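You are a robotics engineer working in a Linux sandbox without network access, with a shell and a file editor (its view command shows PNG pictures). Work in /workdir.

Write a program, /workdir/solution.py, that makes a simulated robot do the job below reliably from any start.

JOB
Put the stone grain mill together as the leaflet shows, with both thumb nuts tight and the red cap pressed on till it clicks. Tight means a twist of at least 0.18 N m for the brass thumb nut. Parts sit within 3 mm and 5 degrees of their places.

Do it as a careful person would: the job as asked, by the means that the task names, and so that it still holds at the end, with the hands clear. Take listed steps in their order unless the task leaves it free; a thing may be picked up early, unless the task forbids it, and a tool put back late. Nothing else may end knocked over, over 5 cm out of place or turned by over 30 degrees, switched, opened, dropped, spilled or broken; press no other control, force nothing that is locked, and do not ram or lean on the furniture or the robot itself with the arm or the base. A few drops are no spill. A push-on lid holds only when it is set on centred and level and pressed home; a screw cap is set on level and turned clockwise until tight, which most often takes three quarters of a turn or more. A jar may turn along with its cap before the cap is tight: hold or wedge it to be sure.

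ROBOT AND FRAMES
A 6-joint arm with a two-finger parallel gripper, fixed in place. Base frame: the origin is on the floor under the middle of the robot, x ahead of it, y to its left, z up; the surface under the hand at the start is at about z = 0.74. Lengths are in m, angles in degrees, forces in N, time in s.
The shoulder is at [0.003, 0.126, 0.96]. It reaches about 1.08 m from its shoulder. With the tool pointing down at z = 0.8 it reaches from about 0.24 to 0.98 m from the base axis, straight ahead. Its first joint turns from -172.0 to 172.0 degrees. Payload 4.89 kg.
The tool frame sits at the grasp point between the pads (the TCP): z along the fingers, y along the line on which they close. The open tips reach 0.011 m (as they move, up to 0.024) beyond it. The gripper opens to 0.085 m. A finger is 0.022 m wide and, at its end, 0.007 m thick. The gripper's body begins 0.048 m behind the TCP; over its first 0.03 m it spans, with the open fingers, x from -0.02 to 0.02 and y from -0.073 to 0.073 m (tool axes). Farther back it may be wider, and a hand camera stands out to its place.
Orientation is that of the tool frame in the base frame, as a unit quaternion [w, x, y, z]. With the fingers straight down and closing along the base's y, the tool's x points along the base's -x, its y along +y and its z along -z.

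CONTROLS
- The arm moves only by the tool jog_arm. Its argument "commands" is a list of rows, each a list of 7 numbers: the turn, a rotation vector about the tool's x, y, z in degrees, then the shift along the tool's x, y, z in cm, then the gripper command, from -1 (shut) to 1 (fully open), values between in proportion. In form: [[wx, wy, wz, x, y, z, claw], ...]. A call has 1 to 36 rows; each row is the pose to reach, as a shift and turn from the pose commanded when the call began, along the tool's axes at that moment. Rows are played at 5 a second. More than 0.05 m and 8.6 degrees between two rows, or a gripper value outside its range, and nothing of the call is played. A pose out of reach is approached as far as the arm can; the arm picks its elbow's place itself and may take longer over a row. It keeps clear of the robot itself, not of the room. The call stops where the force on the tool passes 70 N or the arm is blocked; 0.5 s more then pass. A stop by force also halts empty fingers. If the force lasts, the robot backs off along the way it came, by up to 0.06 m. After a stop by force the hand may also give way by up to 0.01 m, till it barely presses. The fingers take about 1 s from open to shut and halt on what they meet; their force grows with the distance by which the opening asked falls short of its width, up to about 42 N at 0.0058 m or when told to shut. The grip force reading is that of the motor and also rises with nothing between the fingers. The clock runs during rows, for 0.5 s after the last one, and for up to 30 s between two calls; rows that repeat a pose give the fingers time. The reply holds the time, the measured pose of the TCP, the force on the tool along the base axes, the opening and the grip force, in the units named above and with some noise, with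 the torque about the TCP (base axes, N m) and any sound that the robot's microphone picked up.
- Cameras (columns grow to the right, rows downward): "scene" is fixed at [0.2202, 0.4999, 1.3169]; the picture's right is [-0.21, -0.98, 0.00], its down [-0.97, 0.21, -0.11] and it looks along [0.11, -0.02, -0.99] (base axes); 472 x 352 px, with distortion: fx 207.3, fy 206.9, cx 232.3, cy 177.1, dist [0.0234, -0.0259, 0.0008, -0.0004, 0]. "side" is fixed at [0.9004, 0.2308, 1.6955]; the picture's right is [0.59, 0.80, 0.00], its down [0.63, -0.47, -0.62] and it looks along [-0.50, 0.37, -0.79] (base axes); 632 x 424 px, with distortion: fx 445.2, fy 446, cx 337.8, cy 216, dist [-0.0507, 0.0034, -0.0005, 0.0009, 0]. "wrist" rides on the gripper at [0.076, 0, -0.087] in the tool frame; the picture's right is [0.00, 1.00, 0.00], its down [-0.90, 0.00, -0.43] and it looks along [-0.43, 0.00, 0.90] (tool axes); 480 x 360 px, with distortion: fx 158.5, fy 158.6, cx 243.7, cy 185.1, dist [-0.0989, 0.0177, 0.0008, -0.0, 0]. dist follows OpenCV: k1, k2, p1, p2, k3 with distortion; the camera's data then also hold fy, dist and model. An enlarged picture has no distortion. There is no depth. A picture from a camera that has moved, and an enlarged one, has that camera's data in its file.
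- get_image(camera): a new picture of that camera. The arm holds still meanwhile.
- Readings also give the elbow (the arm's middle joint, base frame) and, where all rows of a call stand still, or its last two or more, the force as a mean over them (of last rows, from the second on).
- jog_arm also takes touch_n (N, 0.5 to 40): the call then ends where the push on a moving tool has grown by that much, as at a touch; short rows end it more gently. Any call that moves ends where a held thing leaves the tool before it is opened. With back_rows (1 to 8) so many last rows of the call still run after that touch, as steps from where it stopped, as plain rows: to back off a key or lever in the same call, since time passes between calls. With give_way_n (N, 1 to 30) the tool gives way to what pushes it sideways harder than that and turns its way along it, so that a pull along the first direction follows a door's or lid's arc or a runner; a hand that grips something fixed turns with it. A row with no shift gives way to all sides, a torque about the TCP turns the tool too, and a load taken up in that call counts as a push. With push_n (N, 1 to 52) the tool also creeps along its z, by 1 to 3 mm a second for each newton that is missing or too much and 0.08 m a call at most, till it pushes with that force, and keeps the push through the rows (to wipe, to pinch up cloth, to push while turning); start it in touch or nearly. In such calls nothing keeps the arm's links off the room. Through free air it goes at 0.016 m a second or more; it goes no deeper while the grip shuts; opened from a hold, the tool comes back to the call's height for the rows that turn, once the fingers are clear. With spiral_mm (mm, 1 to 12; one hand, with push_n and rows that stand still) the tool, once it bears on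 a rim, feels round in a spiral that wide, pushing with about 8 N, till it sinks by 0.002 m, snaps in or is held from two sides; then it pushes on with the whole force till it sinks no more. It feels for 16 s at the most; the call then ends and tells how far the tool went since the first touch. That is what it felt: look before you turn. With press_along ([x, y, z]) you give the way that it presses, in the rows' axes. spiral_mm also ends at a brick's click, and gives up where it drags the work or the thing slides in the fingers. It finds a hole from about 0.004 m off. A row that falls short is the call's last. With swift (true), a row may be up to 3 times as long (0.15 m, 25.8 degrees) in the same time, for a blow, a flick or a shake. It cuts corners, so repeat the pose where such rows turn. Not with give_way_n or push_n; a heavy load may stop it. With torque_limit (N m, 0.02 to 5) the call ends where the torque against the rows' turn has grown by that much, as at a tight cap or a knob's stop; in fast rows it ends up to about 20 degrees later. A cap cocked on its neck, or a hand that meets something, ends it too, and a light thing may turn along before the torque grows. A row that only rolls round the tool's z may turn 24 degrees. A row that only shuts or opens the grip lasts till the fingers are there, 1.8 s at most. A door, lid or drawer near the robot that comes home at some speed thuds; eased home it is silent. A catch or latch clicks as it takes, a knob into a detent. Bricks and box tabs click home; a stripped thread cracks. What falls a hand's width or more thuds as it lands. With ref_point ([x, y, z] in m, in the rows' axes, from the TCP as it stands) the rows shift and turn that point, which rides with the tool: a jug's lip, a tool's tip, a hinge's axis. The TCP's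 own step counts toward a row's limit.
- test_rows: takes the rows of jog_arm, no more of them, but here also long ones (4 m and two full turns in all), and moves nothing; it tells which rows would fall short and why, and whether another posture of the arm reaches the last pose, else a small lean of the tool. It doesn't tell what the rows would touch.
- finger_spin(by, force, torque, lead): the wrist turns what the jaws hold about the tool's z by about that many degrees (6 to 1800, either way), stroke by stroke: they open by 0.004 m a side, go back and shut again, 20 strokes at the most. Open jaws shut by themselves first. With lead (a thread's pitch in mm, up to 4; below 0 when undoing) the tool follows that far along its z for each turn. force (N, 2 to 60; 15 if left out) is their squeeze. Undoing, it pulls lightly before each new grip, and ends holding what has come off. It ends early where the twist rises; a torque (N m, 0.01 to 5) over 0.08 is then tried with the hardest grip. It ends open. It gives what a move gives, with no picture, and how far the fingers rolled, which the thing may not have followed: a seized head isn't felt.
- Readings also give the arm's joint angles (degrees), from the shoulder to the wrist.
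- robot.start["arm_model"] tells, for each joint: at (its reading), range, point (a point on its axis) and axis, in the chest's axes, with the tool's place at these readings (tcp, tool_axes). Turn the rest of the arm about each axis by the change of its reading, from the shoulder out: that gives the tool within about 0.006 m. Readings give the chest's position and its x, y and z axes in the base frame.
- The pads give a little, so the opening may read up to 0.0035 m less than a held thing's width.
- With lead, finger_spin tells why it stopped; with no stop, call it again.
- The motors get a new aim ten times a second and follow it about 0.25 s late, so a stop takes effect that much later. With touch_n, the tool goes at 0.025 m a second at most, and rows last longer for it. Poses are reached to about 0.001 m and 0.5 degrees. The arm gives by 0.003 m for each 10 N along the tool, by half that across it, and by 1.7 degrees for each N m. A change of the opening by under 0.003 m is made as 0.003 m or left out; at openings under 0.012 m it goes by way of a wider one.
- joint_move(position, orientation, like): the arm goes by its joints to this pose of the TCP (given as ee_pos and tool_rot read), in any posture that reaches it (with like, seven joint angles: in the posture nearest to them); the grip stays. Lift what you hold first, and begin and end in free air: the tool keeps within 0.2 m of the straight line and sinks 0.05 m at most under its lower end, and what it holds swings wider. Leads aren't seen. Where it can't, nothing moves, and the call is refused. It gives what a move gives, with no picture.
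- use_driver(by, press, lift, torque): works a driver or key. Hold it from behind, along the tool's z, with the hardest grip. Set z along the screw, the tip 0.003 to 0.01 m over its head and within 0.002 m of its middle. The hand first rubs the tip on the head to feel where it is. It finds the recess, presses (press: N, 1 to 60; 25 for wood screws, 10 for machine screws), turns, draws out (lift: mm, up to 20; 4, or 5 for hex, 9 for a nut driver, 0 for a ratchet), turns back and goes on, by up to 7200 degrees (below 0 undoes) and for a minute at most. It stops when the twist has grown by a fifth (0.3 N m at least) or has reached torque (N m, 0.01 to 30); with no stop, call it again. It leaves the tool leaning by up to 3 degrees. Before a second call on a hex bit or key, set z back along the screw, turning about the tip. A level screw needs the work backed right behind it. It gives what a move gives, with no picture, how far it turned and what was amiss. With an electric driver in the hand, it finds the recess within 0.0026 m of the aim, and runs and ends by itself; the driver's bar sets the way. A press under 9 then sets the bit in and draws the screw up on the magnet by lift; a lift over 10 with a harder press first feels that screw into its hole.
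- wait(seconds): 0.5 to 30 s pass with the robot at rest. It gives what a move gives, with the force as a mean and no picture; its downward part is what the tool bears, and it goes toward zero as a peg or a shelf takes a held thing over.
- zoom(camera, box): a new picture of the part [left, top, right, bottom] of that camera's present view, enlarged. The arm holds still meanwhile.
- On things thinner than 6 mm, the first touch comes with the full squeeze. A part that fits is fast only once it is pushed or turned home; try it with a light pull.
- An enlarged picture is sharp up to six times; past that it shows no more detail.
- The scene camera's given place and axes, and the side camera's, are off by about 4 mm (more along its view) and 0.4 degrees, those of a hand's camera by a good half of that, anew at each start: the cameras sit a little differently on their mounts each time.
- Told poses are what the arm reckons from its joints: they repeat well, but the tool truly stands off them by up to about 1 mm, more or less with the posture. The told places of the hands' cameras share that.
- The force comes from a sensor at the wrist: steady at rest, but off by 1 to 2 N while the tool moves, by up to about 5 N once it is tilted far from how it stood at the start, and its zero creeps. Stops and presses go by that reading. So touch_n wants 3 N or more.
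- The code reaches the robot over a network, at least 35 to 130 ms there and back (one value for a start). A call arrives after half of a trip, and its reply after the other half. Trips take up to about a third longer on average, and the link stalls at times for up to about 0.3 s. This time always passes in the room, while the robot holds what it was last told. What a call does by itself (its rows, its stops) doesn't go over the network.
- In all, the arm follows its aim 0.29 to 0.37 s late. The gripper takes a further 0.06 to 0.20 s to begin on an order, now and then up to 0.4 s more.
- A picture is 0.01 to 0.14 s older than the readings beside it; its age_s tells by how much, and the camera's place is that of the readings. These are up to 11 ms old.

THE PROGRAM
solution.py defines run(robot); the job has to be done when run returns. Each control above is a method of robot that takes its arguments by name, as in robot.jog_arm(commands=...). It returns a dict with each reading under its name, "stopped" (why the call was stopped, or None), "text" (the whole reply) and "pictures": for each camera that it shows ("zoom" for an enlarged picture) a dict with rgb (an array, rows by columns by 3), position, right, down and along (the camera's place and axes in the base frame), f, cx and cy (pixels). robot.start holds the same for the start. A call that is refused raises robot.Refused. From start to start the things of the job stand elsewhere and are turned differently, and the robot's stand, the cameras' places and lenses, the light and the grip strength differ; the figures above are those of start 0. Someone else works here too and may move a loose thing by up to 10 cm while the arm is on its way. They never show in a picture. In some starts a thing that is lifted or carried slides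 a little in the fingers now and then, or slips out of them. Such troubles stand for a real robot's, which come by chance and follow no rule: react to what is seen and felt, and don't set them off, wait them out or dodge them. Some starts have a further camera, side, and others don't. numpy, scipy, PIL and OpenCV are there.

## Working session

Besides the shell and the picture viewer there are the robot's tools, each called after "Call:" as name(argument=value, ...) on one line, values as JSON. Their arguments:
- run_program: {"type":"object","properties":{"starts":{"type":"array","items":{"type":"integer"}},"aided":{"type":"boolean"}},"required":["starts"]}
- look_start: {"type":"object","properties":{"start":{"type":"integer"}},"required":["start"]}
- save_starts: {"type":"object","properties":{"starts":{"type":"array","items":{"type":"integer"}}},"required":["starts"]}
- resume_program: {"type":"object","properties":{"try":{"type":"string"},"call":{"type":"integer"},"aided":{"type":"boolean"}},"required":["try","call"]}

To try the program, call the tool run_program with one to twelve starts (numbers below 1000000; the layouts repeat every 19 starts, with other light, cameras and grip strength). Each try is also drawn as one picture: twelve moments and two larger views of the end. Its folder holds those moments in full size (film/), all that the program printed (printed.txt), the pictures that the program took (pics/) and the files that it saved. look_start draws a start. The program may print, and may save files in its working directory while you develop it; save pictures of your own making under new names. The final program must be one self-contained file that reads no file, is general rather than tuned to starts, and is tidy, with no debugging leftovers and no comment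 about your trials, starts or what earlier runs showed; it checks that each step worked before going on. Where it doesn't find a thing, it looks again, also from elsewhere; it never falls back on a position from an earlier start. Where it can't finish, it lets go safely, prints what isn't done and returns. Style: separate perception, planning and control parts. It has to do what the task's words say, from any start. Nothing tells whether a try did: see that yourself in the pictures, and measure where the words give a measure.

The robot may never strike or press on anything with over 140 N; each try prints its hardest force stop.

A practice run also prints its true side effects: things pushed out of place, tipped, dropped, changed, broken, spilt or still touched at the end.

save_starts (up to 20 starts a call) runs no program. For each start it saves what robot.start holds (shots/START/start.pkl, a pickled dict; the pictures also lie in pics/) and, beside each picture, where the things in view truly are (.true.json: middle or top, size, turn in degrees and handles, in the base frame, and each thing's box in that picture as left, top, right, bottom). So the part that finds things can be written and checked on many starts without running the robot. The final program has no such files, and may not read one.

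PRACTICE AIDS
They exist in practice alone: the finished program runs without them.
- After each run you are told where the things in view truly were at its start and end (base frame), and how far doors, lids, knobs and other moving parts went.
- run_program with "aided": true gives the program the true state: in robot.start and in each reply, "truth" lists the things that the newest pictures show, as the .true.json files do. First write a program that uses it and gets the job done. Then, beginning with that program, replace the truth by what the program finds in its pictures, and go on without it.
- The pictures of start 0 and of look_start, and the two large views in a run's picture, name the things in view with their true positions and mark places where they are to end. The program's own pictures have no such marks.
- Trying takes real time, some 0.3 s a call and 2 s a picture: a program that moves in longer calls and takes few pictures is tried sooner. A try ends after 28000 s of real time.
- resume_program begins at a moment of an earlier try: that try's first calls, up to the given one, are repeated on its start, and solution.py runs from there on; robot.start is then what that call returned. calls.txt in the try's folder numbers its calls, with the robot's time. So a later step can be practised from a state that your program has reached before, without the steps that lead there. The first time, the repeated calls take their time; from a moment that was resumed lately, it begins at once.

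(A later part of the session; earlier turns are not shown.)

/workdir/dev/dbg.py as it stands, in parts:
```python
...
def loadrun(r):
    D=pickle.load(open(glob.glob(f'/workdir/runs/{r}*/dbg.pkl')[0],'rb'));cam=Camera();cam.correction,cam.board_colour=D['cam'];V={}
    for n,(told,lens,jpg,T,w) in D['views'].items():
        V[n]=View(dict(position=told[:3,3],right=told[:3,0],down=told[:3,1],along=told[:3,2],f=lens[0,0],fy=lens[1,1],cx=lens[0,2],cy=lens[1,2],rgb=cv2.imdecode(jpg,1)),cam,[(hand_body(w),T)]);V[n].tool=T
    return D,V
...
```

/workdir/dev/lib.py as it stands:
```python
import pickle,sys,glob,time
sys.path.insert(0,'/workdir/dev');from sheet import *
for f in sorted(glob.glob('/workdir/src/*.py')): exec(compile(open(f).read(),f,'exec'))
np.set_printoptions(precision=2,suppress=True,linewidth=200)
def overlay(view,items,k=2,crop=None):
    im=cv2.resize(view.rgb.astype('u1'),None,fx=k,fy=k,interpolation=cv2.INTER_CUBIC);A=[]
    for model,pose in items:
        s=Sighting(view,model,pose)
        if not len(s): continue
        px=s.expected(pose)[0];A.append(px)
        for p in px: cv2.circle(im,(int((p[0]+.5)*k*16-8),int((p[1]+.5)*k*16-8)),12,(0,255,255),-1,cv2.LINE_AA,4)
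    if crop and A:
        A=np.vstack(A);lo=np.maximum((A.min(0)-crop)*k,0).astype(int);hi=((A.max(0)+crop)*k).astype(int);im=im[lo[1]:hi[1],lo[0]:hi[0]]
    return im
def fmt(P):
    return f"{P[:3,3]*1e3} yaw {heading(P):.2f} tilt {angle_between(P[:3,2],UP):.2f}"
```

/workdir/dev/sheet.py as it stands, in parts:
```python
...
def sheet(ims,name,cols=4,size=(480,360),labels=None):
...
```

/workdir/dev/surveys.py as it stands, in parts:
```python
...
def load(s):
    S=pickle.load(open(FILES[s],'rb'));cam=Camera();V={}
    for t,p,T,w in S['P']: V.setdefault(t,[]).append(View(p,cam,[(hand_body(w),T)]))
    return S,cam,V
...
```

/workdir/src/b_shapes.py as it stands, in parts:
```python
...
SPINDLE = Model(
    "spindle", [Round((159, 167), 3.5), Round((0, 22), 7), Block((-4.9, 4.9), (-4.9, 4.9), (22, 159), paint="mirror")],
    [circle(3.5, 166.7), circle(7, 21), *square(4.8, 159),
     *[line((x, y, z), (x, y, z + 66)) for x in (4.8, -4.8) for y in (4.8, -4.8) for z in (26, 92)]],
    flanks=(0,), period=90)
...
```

```bash
cd /workdir && sed -n 5,95p runs/021_start3/printed.txt | grep -v "^pick\|^do " | cut -c1-140; echo; sed -n 5,80p runs/021_start7/printed.txt | grep -v "^pick\|^do \|TRUE" | cut -c1-140; python3 dev/dbg.py 021_start3 224-228 239-243 263 271 290
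```

```text
  cam [ 2.49  0.33  5.1  -0.25  0.25 -0.11] stand [311.24 710.48 751.28] yaw -10.2 tilt 0.1 missing []
    see flour catcher #37 e0.64 p0.57 s0.82 d[ 0.11 -0.24 -0.13  0.04 -0.36 -0.12]
    see flour catcher #42 e0.59 p0.52 s0.77 d[-0.28  1.22 -1.01  0.56  0.31 -0.15]
    in hand d [ 0.37  0.23  0.25 -0.29 -0.25  0.05]
  held flour catcher w 68.0 lean -8 F [-0.51 -0.26 -1.11]
    see stand #48 e0.71 p0.71 s0.51 d[ 0.09  0.23  0.65  0.03 -0.07 -0.02]
    see flour catcher #49 e0.56 p0.62 s0.77 d[-0.11  1.53 -0.75  0.32  0.27  0.35]
SLIDE 0.18 [ 0.07 -0.14 -0.1  -0.24 -0.02 -0.45]
    in hand d [-0.53 -0.04  0.23 -0.26 -0.22 -0.4 ]
  trim err [ 0.19 -0.27 -0.26] [-0.13 -0.13 -0.15]
ENTRY [ 0.1   0.29 -0.94] [-0.1, 0.02, -0.01]
IN [-0.6   0.05 -0.77] [-0.05, -0.11, -0.01] 0.0005066126149225798
    #63 jog_ar [3] touch at F=[-0.36 -2.01 -0.05] T=[ 0.05 -0.08  0.01] w=0.0 
  TRUE flour catcher [  0.6 -32.4  26. ] foot 8 yaw 0.0 tilt 0 | stand [0.311, 0.711, 0.851] -10.0
    see bronze bush #72 e0.66 p0.43 s0.92 d[-0.28  0.22  0.53 -0.09 -0.13 -0.14]
    see bronze bush #80 e0.59 p0.29 s0.91 d[ 0.31  0.87 -1.3  -1.03  0.49  0.01]
    in hand d [ 0.11  0.03  0.06 -0.2   0.11 -0.02]
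  held bronze bush w 27.6 lean -0 F [-0.35  0.07 -1.16]
    see stand #86 e0.74 p0.81 s0.81 d[-0.29 -0.14  0.34  0.08 -0.1   0.  ]
    see bronze bush #87 e0.58 p0.24 s0.91 d[ 0.45  1.21 -1.34 -0.54  0.29 -0.04]
SLIDE 0.06 [-0.18  0.02  0.12 -0.18 -0.42  0.04]
    in hand d [-0.14 -0.01  0.02  0.05 -0.28  0.  ]
  trim err [-0.25 -0.    0.53] [ 0.26 -0.19  0.28]
    #92 jog_ar [5] touch at[ 0.58 -0.1  48.33] F=[-1.04 -1.32  4.4 ] T=[-0.02 -0.03  0.01] w=27.6 
  LOWER bronze bush gap 0.3 in stand [ 0.58 -0.1  48.33] yaw -0.3 tilt 0.3 F [-1.04 -1.32  4.4 ]
  TRUE bronze bush [ 1.   0.2 61. ] foot 48 yaw -150.0 tilt 0 | stand [0.311, 0.711, 0.851] -10.0
    see bed stone #101 e0.64 p0.62 s0.77 d[-0.28 -0.39  0.42  0.21  0.35  2.13]
    see bed stone #106 e0.58 p0.41 s0.75 d[ 0.4   0.21 -0.11 -0.22  0.34  0.08]
    in hand d [ 0.44  0.2   0.06  0.12 -0.32 -0.08]
  held bed stone w 72.0 lean -0 F [-0.4  -0.07 -1.65]
    see stand #112 e0.66 p0.75 s0.57 d[-0.1  -0.19  0.15  0.   -0.05  0.04]
    see bed stone #113 e0.62 p0.42 s0.75 d[-0.25 -0.27 -0.42  0.08 -0.03 -0.33]
SLIDE 0.16 [-0.34 -0.05  0.36 -0.01  0.14  0.33]
    in hand d [-0.08 -0.04  0.05  0.01  0.11  0.33]
  trim err [-0.66 -0.67 -0.38] [-0.34 -0.18 -0.07]
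    #118 jog_ar [5] touch at[-0.37 -0.55 62.42] F=[-1.39 -0.29  3.56] T=[-0.08 -0.11  0.01] w=72.0 
  LOWER bed stone gap 0.4 in stand [-0.22 -0.55 62.41] yaw -179.9 tilt 0.4 F [-1.39 -0.29  3.56]
  TRUE flat-sided bed stone [ 0.2 -1.  72. ] foot 62 yaw 0.0 tilt 0 | stand [0.311, 0.711, 0.851] -10.0
    see spindle #127 e0.61 p0.92 s0.81 d[ 0.2   1.63 -0.28  0.05  0.11 -0.51]
    see spindle #134 e0.63 p0.84 s0.61 d[-0.31 -0.5   0.7  -0.34  0.79 -0.65]
    in hand d [-0.77 -0.17 -0.18  0.28  0.74  0.19]
  held spindle w 9.7 lean -0 F [-0.55  0.31 -1.57]
    see stand #140 e0.67 p0.71 s0.78 d[ 0.22 -0.07  0.12  0.03 -0.09 -0.15]
    see bronze bush #140 e0.69 p0.25 s0.87 d[-0.35  0.16 -0.11  0.01  0.02  0.  ]
    see spindle #141 e0.67 p0.89 s0.61 d[ 1.87  0.03  1.11 -0.02 -2.03  0.01]
SLIDE 0.66 [-0.41  0.08 -0.57 -0.02 -2.08 -0.47]
    in hand d [-0.37  0.06 -0.62  0.02 -2.02 -0.35]
  trim err [-0.74  0.21 -1.04] [ 0.14  0.07 -0.04]
    #146 jog_ar [5] touch at[-0.22 -0.41 73.36] F=[-0.3  0.1  0.6] T=[-0.02 -0.07  0.02] w=9.7 
    #149 jog_ar [5] touch at[ 0.67  0.26 73.76] F=[-0.4  0.7  0.6] T=[-0.1  -0.06 -0.01] w=9.7 
    #152 jog_ar [5] touch at[-0.88 -1.25 73.76] F=[-0.5  0.7  0.2] T=[-0.11 -0.05  0.01] w=9.7 
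    #155 jog_ar [5] touch at[-0.1   1.13 73.56] F=[-0.5  0.5  0.4] T=[-0.05 -0.1   0.01] w=9.7 
    #158 jog_ar [5] touch at[-0.06 -1.3  73.76] F=[-0.6  0.4  0. ] T=[-0.03 -0.09  0.01] w=9.7 
    #161 jog_ar [5] touch at[ 0.54  0.44 73.76] F=[-0.3 -0.2  0.2] T=[ 0.06 -0.06  0.  ] w=9.7 
    #164 jog_ar [5] touch at[-0.59 -1.19 73.46] F=[-0.6  0.8 -0.4] T=[ 0.   -0.01  0.  ] w=9.7 
    #167 jog_ar [5] touch at[ 0.43 -1.21 73.56] F=[-0.5  0.4 -0.1] T=[-0.04 -0.09  0.02] w=9.7 
    #170 jog_ar [5] touch at[-0.8  -0.01 73.66] F=[-0.6  0.   0.6] T=[ 0.02 -0.09  0.01] w=9.7 
    #173 jog_ar [5] touch at[ 1.77  0.15 53.66] F=[-1.02  0.06  3.21] T=[-0.1  -0.12  0.01] w=9.7 
  LOWER spindle gap -0.3 in stand [ 2.42 -0.1  53.66] yaw 0.0 tilt 0.3 F [-1.02  0.06  3.21]
  TRUE steel spindle [  0.   0. 138.] foot 54 yaw 0.0 tilt 0 | stand [0.311, 0.711, 0.851] -10.0
    see white ring #182 e0.74 p0.25 s0.88 d[ 0.11  0.59  0.35 -0.37 -0.09 -2.96]
    see white ring #187 e0.68 p0.12 s0.84 d[-0.33 -1.08 -5.44  2.46  0.09  0.14]
    in hand d [ 0.05  0.13  0.05 -0.13 -0.22 -0.05]
  held white ring w 23.9 lean 48 F [ 1.18  1.01 -0.53]
    see stand #194 e0.67 p0.56 s0.22 d[ 0.03 -0.38  0.45 -0.1   0.01  0.06]
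    see spindle #194 e0.40 p0.77 s0.81 d[-0.82 -0.05 -1.03  0.33  0.12 -4.54]
    see white ring #195 e0.62 p0.28 s0.83 d[ 0.16 -1.07 -7.16 -1.58 -0.4   0.44]
SLIDE 0.44 [-1.01 -0.06  1.64  1.08  3.67 -0.36]
    in hand d [-0.22  0.01  1.6   1.24  4.14 -0.38]
  trim err [0.47 0.26 0.09] [ 0.05  0.11 -0.4 ]
    #200 jog_ar [5] touch at[  2.13  -0.09 212.29] F=[-1.  -0.2  1.8] T=[-0.05 -0.14 -0.11] w=23.9 
    #203 jog_ar [5] touch at[  1.95  -0.23 211.82] F=[-0.7 -0.5  1.7] T=[-0.03 -0.1  -0.09] w=23.9 
    #206 jog_ar [5] touch at[  2.37   0.37 211.86] F=[-0.6 -0.8  1.5] T=[ 0.   -0.1  -0.08] w=23.9 
    #209 jog_ar [5] touch at[  2.56   0.24 212.04] F=[-0.7 -0.6  1.7] T=[-0.02 -0.11 -0.09] w=23.9 
    #212 jog_ar [5] touch at[  1.23  -0.76 211.89] F=[-1.  -0.3  1.1] T=[ 0.   -0.13 -0.13] w=23.9 
    #215 jog_ar [5] touch at[  2.41  -1.02 211.8 ] F=[-1.2 -0.1  1.6] T=[-0.02 -0.16 -0.14] w=23.9 
  LOWER white ring gap -0.2 in stand [ 1.3   0.15 83.21] yaw -154.5 tilt 0.3 F [-1.11 -0.02  1.25]
  TRUE steel spindle [  0.   0. 138.] foot 54 yaw 0.0 tilt 0 | stand [0.311, 0.711, 0.851] -10.0
  TRUE white spacer ring [ 1.   0.2 78. ] foot 74 yaw 144.0 tilt 0 | stand [0.311, 0.711, 0.851] -10.0

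    see flour catcher #34 e0.69 p0.45 s0.83 d[-0.4   0.04  0.42  0.3  -0.26  0.09]
    see flour catcher #42 e0.58 p0.42 s0.61 d[-0.18  0.41 -0.12  0.58  0.98  0.17]
    in hand d [-0.25  0.06  0.03 -0.09 -0.11 -0.15]
  held flour catcher w 68.0 lean 0 F [-0.38 -0.56 -0.58]
    see stand #48 e0.72 p0.76 s0.68 d[-0.46  0.36  0.01  0.01 -0.02  0.01]
    see flour catcher #49 e0.57 p0.23 s0.61 d[-0.07  0.4  -0.48  1.25  0.34 -0.09]
SLIDE 0.33 [-0.26  0.02  0.65  0.55 -0.78  0.12]
    in hand d [ 0.27  0.11  0.22 -0.22 -1.07  0.11]
  trim err [0.21 0.2  0.04] [ 0.3   0.05 -0.34]
ENTRY [-0.23 -0.07 -0.46] [0.01, -0.02, 0.0]
IN [-0.57  0.94 -0.49] [-0.13, -0.04, -0.02] -5.988438188638247e-05
    see bronze bush #70 e0.66 p0.51 s0.91 d[-0.35 -0.18 -0.9  -0.44 -0.15  0.3 ]
    see bronze bush #77 e0.60 p0.34 s0.91 d[ 0.24 -0.67 -0.4   1.51 -0.27 -0.05]
    in hand d [-0.27  0.19 -0.03 -0.05 -0.22  0.  ]
  held bronze bush w 27.6 lean -0 F [ 0.16 -0.35 -0.42]
    see stand #83 e0.72 p0.78 s0.85 d[ 0.71 -0.34  0.4   0.03  0.03 -0.01]
    see bronze bush #84 e0.60 p0.18 s0.91 d[ 0.2  -1.65 -1.93  0.83 -0.98 -0.07]
SLIDE 0.17 [-1.16  0.06  1.51 -0.76 -0.9   0.03]
    in hand d [ 0.   -0.08  0.04 -0.04  0.14 -0.  ]
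  trim err [-0.23 -0.28  0.29] [ 0.08 -0.17 -0.06]
    #87 jog_ar [5] touch at[ 0.05  0.18 60.59] F=[ 0.   0.4 -0.1] T=[-0.06  0.03  0.  ] w=27.6 
    #90 jog_ar [5] touch at[-0.4   0.45 47.49] F=[-0.57 -1.27  4.19] T=[0.05 0.06 0.01] w=27.6 
  LOWER bronze bush gap -0.5 in stand [-0.4   0.45 47.49] yaw -159.9 tilt 0.2 F [-0.57 -1.27  4.19]
    see bed stone #99 e0.69 p0.57 s0.78 d[-0.44  0.29  0.41 -0.15 -0.23  0.66]
    see bed stone #107 e0.64 p0.32 s0.75 d[-0.5  -0.21 -0.05  0.18 -0.08 -0.03]
    in hand d [ 0.47  0.29  0.05 -0.06 -0.14  0.01]
  held bed stone w 72.0 lean 8 F [ 0.09 -0.04 -0.89]
    see stand #113 e0.65 p0.81 s0.79 d[ 0.2   0.12  0.14  0.01 -0.03 -0.03]
    see bed stone #114 e0.61 p0.24 s0.75 d[ 0.05 -0.04 -0.07  0.02 -0.2  -0.21]
SLIDE 0.06 [ 0.01 -0.04  0.06  0.13 -0.08  0.2 ]
    in hand d [ 0.08 -0.04  0.01  0.14 -0.15  0.19]
  trim err [ 0.13 -0.21  0.2 ] [ 0.15 -0.04  0.16]
    #116 jog_ar [5] touch at[-0.58 -0.31 62.6 ] F=[0.8 0.1 1.1] T=[0.03 0.1  0.01] w=72.0 
  LOWER bed stone gap 0.6 in stand [-0.58 -0.31 62.6 ] yaw 179.9 tilt 0.2 F [0.8 0.1 1.1]
    see spindle #125 e0.58 p0.96 s0.80 d[  0.16   1.96   1.79   0.53   0.36 -10.44]
    see spindle #133 e0.64 p0.89 s0.62 d[ 0.03  0.78  0.47  0.   -0.09 -0.25]
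    in hand d [-0.    0.09  0.04  0.1  -0.36 -0.04]
  held spindle w 9.6 lean -1 F [-0.25  0.   -1.03]
    see stand #139 e0.65 p0.68 s0.92 d[-0.25 -0.21  0.01 -0.09  0.    0.03]
    see bronze bush #139 e0.82 p0.48 s0.79 d[-0.09  0.45 -0.26 -0.01 -0.    0.  ]
    see spindle #140 e0.48 p0.84 s0.62 d[ 0.04  2.29 -0.28  0.2  -0.01 -0.19]
SLIDE 0.34 [-1.34  0.02  0.77  0.02 -0.56 -0.1 ]
    in hand d [-1.24 -0.   -0.15  0.    0.41  0.08]
  trim err [ 0.16  0.1  -0.26] [ 0.05  0.06 -0.11]
    #143 jog_ar [5] touch at[-0.23 -0.03 73.74] F=[ 0.4 -0.1  0.5] T=[0.02 0.07 0.01] w=9.6 
  LOWER spindle gap -0.3 in stand [-0.3  -1.41 53.74] yaw -179.8 tilt 0.1 F [-0.25  0.55  3.68]
    see white ring #155 e0.76 p0.18 s0.89 d[-0.34  0.75  0.54 -0.28 -0.07 -1.03]
!!! SETBACK things aren't where they were #155
find_missing [] #156 t=334
  cam [ 1.85 -2.84 -3.59  0.04 -0.04 -0.04] stand [282.23 584.01 751.74] yaw -171.6 tilt 0.1 missing []
    see white ring #165 e0.76 p0.42 s0.89 d[-0.9   0.38  0.09 -0.24 -0.1  -0.06]
    see white ring #172 e0.63 p0.10 s0.89 d[ 0.52 -0.59 -5.31  6.24  2.21  1.42]
    in hand d [ 0.04  0.25  0.05 -0.21 -0.09 -0.06]
  held white ring w 24.8 lean 48 F [-2.84 -1.96  3.74]
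    see stand #179 e0.72 p0.61 s0.14 d[-0.33  0.43  0.9  -0.   -0.    0.05]
    see spindle #179 e0.62 p0.81 s0.81 d[ 0.26 -2.21  0.81  0.01 -0.07  2.94]
    see white ring #180 e0.65 p0.32 s0.85 d[ 0.92 -0.44 -6.03 -0.72 -1.6   0.51]
SLIDE 0.38 [-1.74 -0.48  0.45 -1.7   7.69  0.92]
    in hand d [-0.01 -0.08  0.03 -0.15  0.02 -0.05]
  trim err [ 0.34  0.16 -0.01] [ 0.14  0.02 -0.11]
  LOWER white ring gap 0.2 in stand [-0.63  0.77 83.7 ] yaw -36.7 tilt 0.1 F [ 1.32  1.84 -3.02]
```

View /workdir/m1.png

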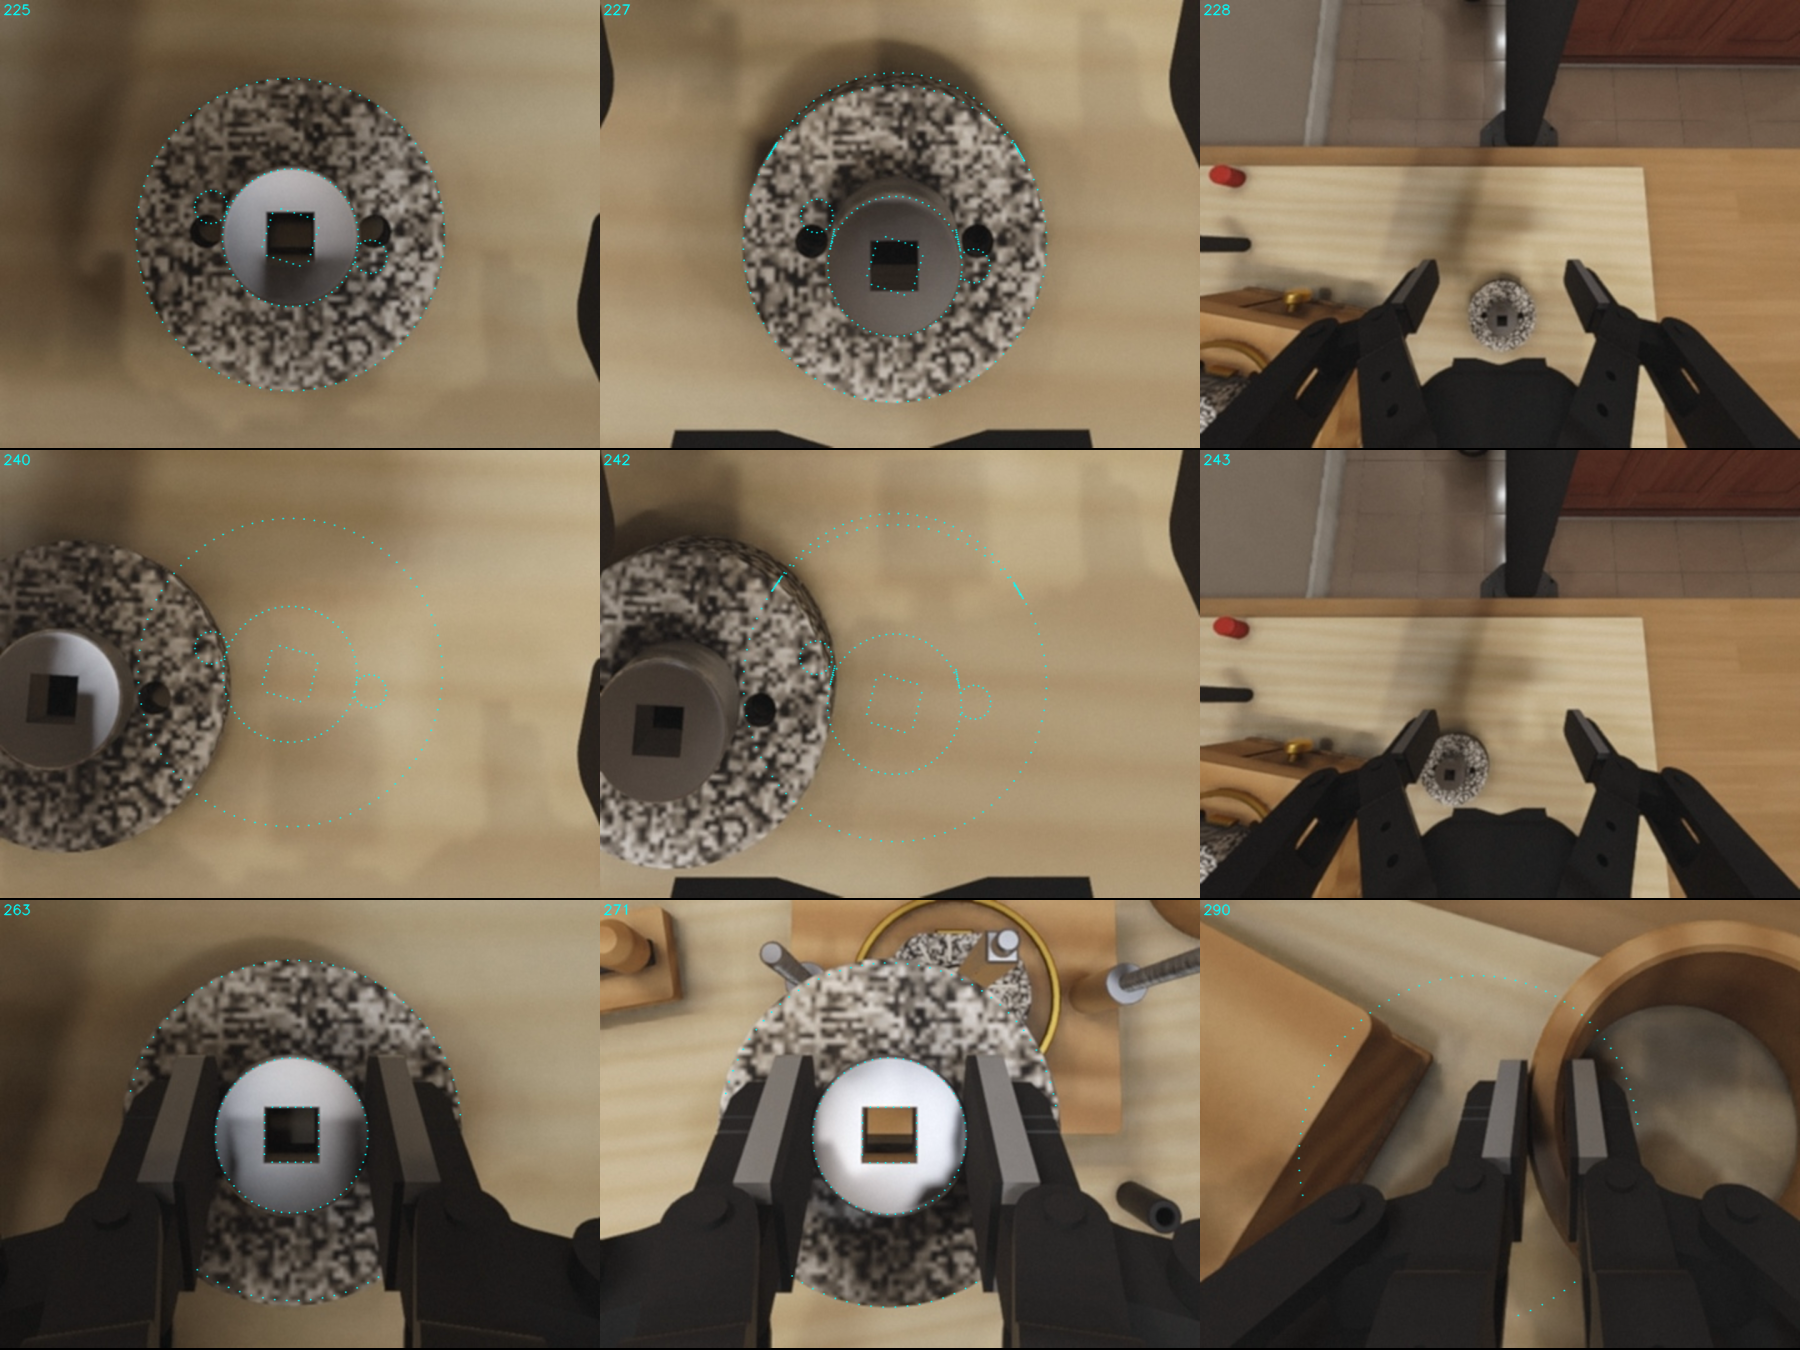

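```bash
cd /workdir && cat > /tmp/v1.py <<'EOF'
exec(open('/workdir/dev/dbg.py').read().split("if __name__")[0])
ims=[];L=[]
for r,ns in (('021_start3',(134,141,192,194,268,270)),('021_start7',(133,140,177,179,204,206))):
    D,V=loadrun(r)
    for n in ns:
        if n in V:
            it=[(SPINDLE,P) for _,name,P,P0,vs in D['ov'] if n in vs and name=='spindle'][-1:]
            ims.append(overlay(V[n],it,k=2,crop=40));L.append(n)
sheet(ims,'/workdir/m1.png',cols=4,size=(450,450),labels=L)
EOF
python3 /tmp/v1.py; cat dev/sheet.py
```

```text
import cv2,numpy as np
def sheet(ims,name,cols=4,size=(480,360),labels=None):
    o=[]
    for i,im in enumerate(ims):
        s=min(size[0]/im.shape[1],size[1]/im.shape[0])
        a=cv2.resize(np.ascontiguousarray(im),None,fx=s,fy=s,interpolation=cv2.INTER_CUBIC if s>1 else cv2.INTER_AREA)
        if a.ndim==2: a=cv2.cvtColor(a,cv2.COLOR_GRAY2RGB)
        b=np.zeros((size[1],size[0],3),'u1');b[:a.shape[0],:a.shape[1]]=a[:size[1],:size[0]]
        if labels: cv2.putText(b,str(labels[i]),(3,14),0,0.45,(0,255,255),1,cv2.LINE_AA)
        o.append(b)
    while len(o)%cols:o.append(o[0]*0)
    cv2.imwrite(name,np.vstack([np.hstack(o[i:i+cols]) for i in range(0,len(o),cols)])[:,:,::-1])
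```

View /workdir/m1.png

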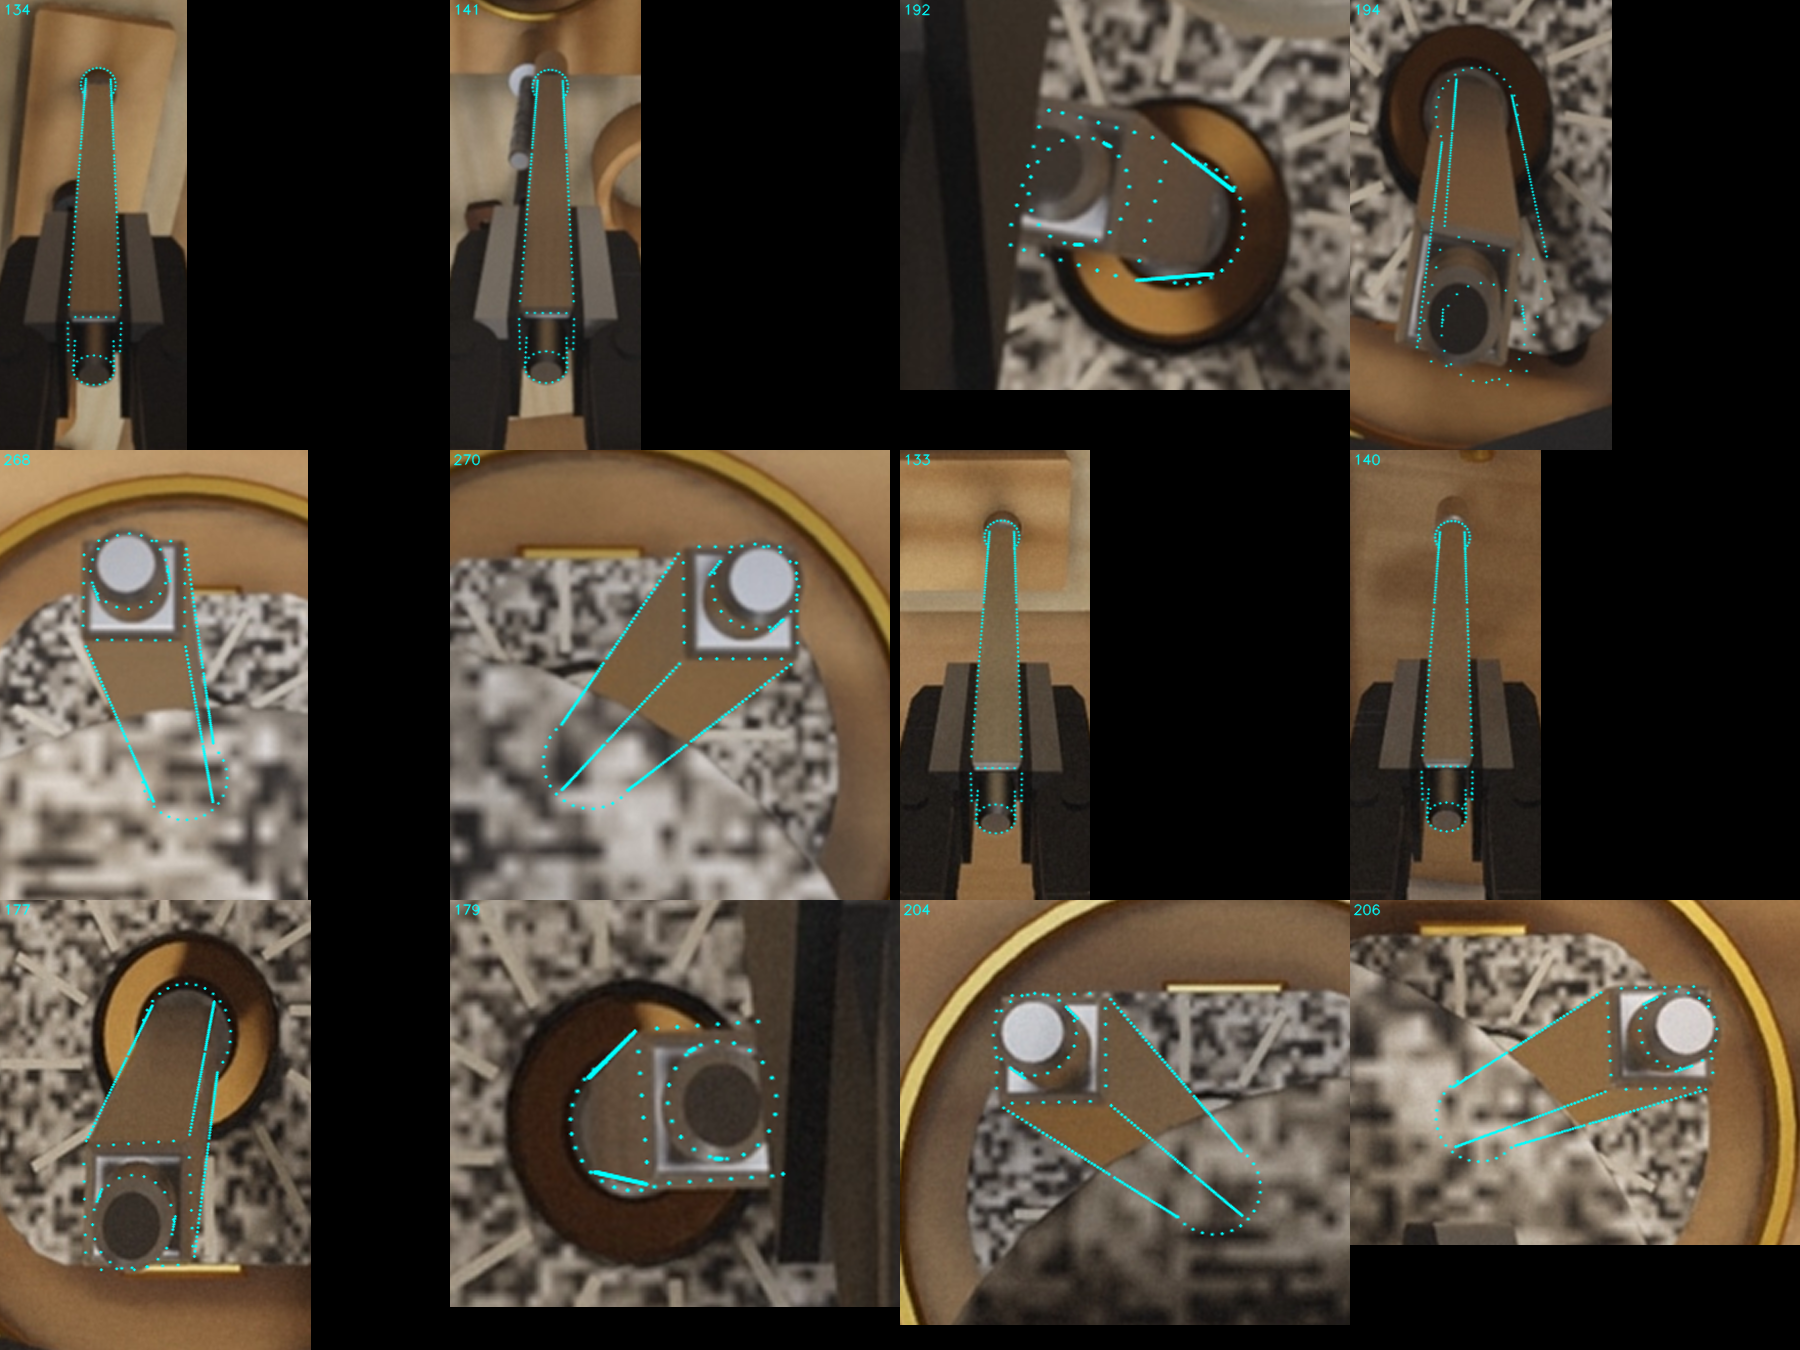

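```bash
cd /workdir && cat dev/dims.py; head -c 1500 dev/t_dims2.py; cat dev/x4.py | head -40; python3 - <<'EOF'
import pickle
D=pickle.load(open('/workdir/runs/007_start4/data.pkl','rb'))
print(type(D), len(D), D.keys() if isinstance(D,dict) else [type(x) for x in D[0]])
EOF
```

```text
exec(open('/workdir/dev/lib.py').read())
def fit_dims(builder,par,groups,fixed=(),iters=8,spans=(6,5,4,3,2,2,1.5,1.5)):
    """groups: list of [pose, views, spread]"""
    par=dict(par);names=[k for k in par if k not in fixed];p0=dict(par)
    for span in spans:
        M=builder(**par);n=len(names);N=n+6*len(groups)
        A=np.zeros((N,N));b=np.zeros(N)
        for i,k in enumerate(names): A[i,i]+=1/2.**2;b[i]-=(par[k]-p0[k])/2.**2
        Ms=[builder(**dict(par,**{k:par[k]+1e-3})) for k in names]
        for gi,(P,views,spread) in enumerate(groups):
            o=n+6*gi;A[o:o+6,o:o+6]+=np.diag(np.array(spread,float)**-2.)
            for v in views:
                s=Sighting(v,M,P)
                if len(s)<10: continue
                eye=carry(inv(P),v.eye);allp=M.edges_from(eye)[0];mask=v.shows(carry(P,allp),[(M.body,P)])
                s.seek(P,span);m=s.misses(P);J=np.zeros((N,len(s)));keep=s.points
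                for i,Mi in enumerate(Ms):
                    q=Mi.edges_from(eye)[0]
                    if len(q)==len(allp): s.points=q[mask];J[i]=(s.misses(P)-m)/1e-3
                s.points=keep
                for i in range(6): J[o+i]=(s.misses(P@nudge(np.eye(6)[i]*1e-5))-m)/1e-5
                w=s.weights/(1+(m/span)**2)**2*0.3/0.25
                A+=(J*w)@J.T;b-=(J*w)@m
        x=np.linalg.solve(A,b);C=np.sqrt(np.diag(inv(A)))
        for i,k in enumerate(names): par[k]+=x[i]
        for gi,g in enumerate(groups): g[0]=g[0]@nudge(x[n+6*gi:n+6*gi+6])
    print(builder.__name__,' '.join(f'{k}={par[k]:.2f}'+('' if C[i]<0.15 else f'(~{C[i]:.1f})') for i,k in enumerate(names)))
    return builder(**par)
D=pickle.load(open('runs/007_start4/data.pkl','rb'))
cam=Camera();cam.correction,PS=pickle.load(open('dev/cal4.pkl','rb'))
S2=pickle.load(open('runs/006_start2/side.pkl','rb'));SV2=pickle.load(open('runs/006_start2/survey.pkl','rb'))
cam2=Camera()
def truth_pose(t,off=(0,0,0)):
    return shift(t['centre'][0],t['centre'][1],0.752)@turn('z',t['yaw'])@shift(*np.array(off)*MM)
def groups(name,off=(0,0,0),yaw=1e-5):
    G=[]
    for (n,i),ps in D['views'].items():
        if n==name: G.append([truth_pose(D['truth'][i],off),[View(p,cam) for p in ps],[.01,.01,1e-6,1e-6,1e-6,yaw]])
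    return G
def side(name,M,off=(0,0,0),yaw=1e-5):
    G=[]
    for (n,i,px),p in S2.items():
        if n==name:
            v=View(p,cam2);P=truth_pose(SV2['T'][i],off)
            P,s=fit(M,P,[v],[.004,.004,.004,1e-5,1e-5,yaw],reach=0.005)
            G.append([P,[v],[.01,.01,.01,1e-6,1e-6,yaw]])
    return G
exec(open('/workdir/dev/dims.py').read())
cam2.correction=pickle.load(open('dev/cal2.pkl','rb'))
def defaults(f): return dict(zip(f.__code__.co_varnames,[d+0.003 for d in f.__defaults__]))
def spindle(sq=5,z0=22,z1=157,pr=3.6,h=168,fr=7,zf=20):
    S=[Round((0,zf),fr),Block((-sq,sq),(-sq,sq),(zf,z1)),Round((z1,h),pr)]
    E=[circle(pr,h),circle(fr,zf),*rectangle((-sq,sq),(-sq,sq),z1)]+[line((a*sq,b*sq,z0+3),(a*sq,b*sq,z1)) for a in(1,-1) for b in (1,-1)]
    return Model('',S,E,flanks=(2,))
def holder(x0=-20,x1=160,Y=24,h=18,r0=7.5,xh=58,r1=12.5):
    return Model('',[Block((x0,x1),(-Y,Y),(0,h))],[*rectangle((x0,x1),(-Y,Y),h,3),circle(r0,h),circle(r1,h,xh)])
def crank(hr=12,hh=28,sq=5.5,a0=20,a1=28,aw=7,x1=101,kx=89,kr=12,k0=33,k1=63,kt=70,ktr=7):
    at=shift(kx*MM)
    S=[Round((0,hh),hr),Block((hr-2,x1),(-aw,aw),(a0,a1)),Round((a1,k0),(ktr,kr),at=at),Round((k0,k1),kr,at=at),Round((k1,kt),(kr,ktr),at=at)]
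    E=[circle(hr,0),circle(hr,hh,arc=(40,320)),*rectangle((-sq,sq),(-sq,sq),hh),*rectangle((-sq,sq),(-sq,sq),0),circle(ktr,kt,kx)]
    E+=[line((hr+2,s*aw,z),(x1-2,s*aw,z)) for s in (1,-1) for z in (a0,a1)]+[line((x1,-aw,z),(x1,aw,z)) for z in (a0,a1)]+[line((x1,s*aw,a0),(x1,s*aw,a1)) for s in (1,-1)]
    return Model('',S,E,flanks=(0,2,3,4))
ims=[]
V=[View(p,cam) for p in D['views'][('steel spindle',3)]]
G=[[shift(0.142,0.62,0.756),V,[.002,.002,1e-6,.003,.003,.05]]]
M=fit_dims(spindle,defaults(spindle),G);print(fmt(G[0][0]))
GH=[[shift(0.142,0.62,0.752),V,[.002,.002,1e-6,def run(robot):
    a=A(robot)
    P=tool([0.2,0.42,1.0],70,0);a.joint(P)
    def e(tag): print(tag,np.round(step_between(P,a.T)*[1e3,1e3,1e3,57,57,57],2),a.r.get('mean force'),a.r['t'])
    e('arrive')
    for i in range(3): a.r=robot.wait(seconds=0.5);e('wait')
    for i in range(3): a.r=robot.jog_arm(commands=[[0,0,0,0,0,0,1]]);e('zero')
    for i in range(3): a.r=robot.jog_arm(commands=[[0,0,0,0,0,0,1]]*4);e('zero4')
    for i in range(6): a.r=robot.jog_arm(commands=[[0,0,0,0.03,0,0,1]]*2);e('x+.3')
    for i in range(2): a.r=robot.wait(seconds=1);e('wait')
    for i in range(4): a.r=robot.jog_arm(commands=[[0,0,0,-0.03,0,0,1]]*2);e('x-.3')
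    for i in range(3): a.r=robot.jog_arm(commands=[[0,0,0,0,0,0.2*k,1] for k in range(1,6)]);e('z+10')
    for i in range(3): a.r=robot.jog_arm(commands=[[0,0,0,0,0,0.2*k,1] for k in range(1,6)],touch_n=4);e('z+10t')
    for i in range(2): a.r=robot.wait(seconds=1);e('wait')
    a.g=-1;a.line(tool([0.2,0.42,0.80],70,0),hold=6);print(a.r['text'])
    P=a.T
    a.r=robot.jog_arm(commands=[[0,0,0,0,0,0.2*k,-1] for k in range(1,20)],touch_n=4);print(a.r['text'].split('joint')[0],a.r['stopped'])
    for i in range(2): a.r=robot.wait(seconds=1);e('wait')
    for i in range(2): a.r=robot.jog_arm(commands=[[0,0,0,0,0,0,-1]]*3);e('zero')
    for i in range(3): a.r=robot.jog_arm(commands=[[0,0,0,0,0,0.1,-1]]*3);e('z+1')
    for i in range(5): a.r=robot.jog_arm(commands=[[0,0,0,0,0,-0.1,-1]]*3);e('z-1')
    a.r=robot.jog_arm(commands=[[0,0,0,0,0,0.05*k,-1] for k in range(1,20)],touch_n=4);e('slow');print(a.r['ft_force'],a.r['ee_pos'])
    a.r=robot.wait(seconds=1);e('wait')
    a.r=robot.jog_arm(commands=[[0,0,0,0,0,-2,-1]]*3);e('z-20')
<class 'dict'> 4 dict_keys(['truth', 'start', 'hand', 'views'])
```

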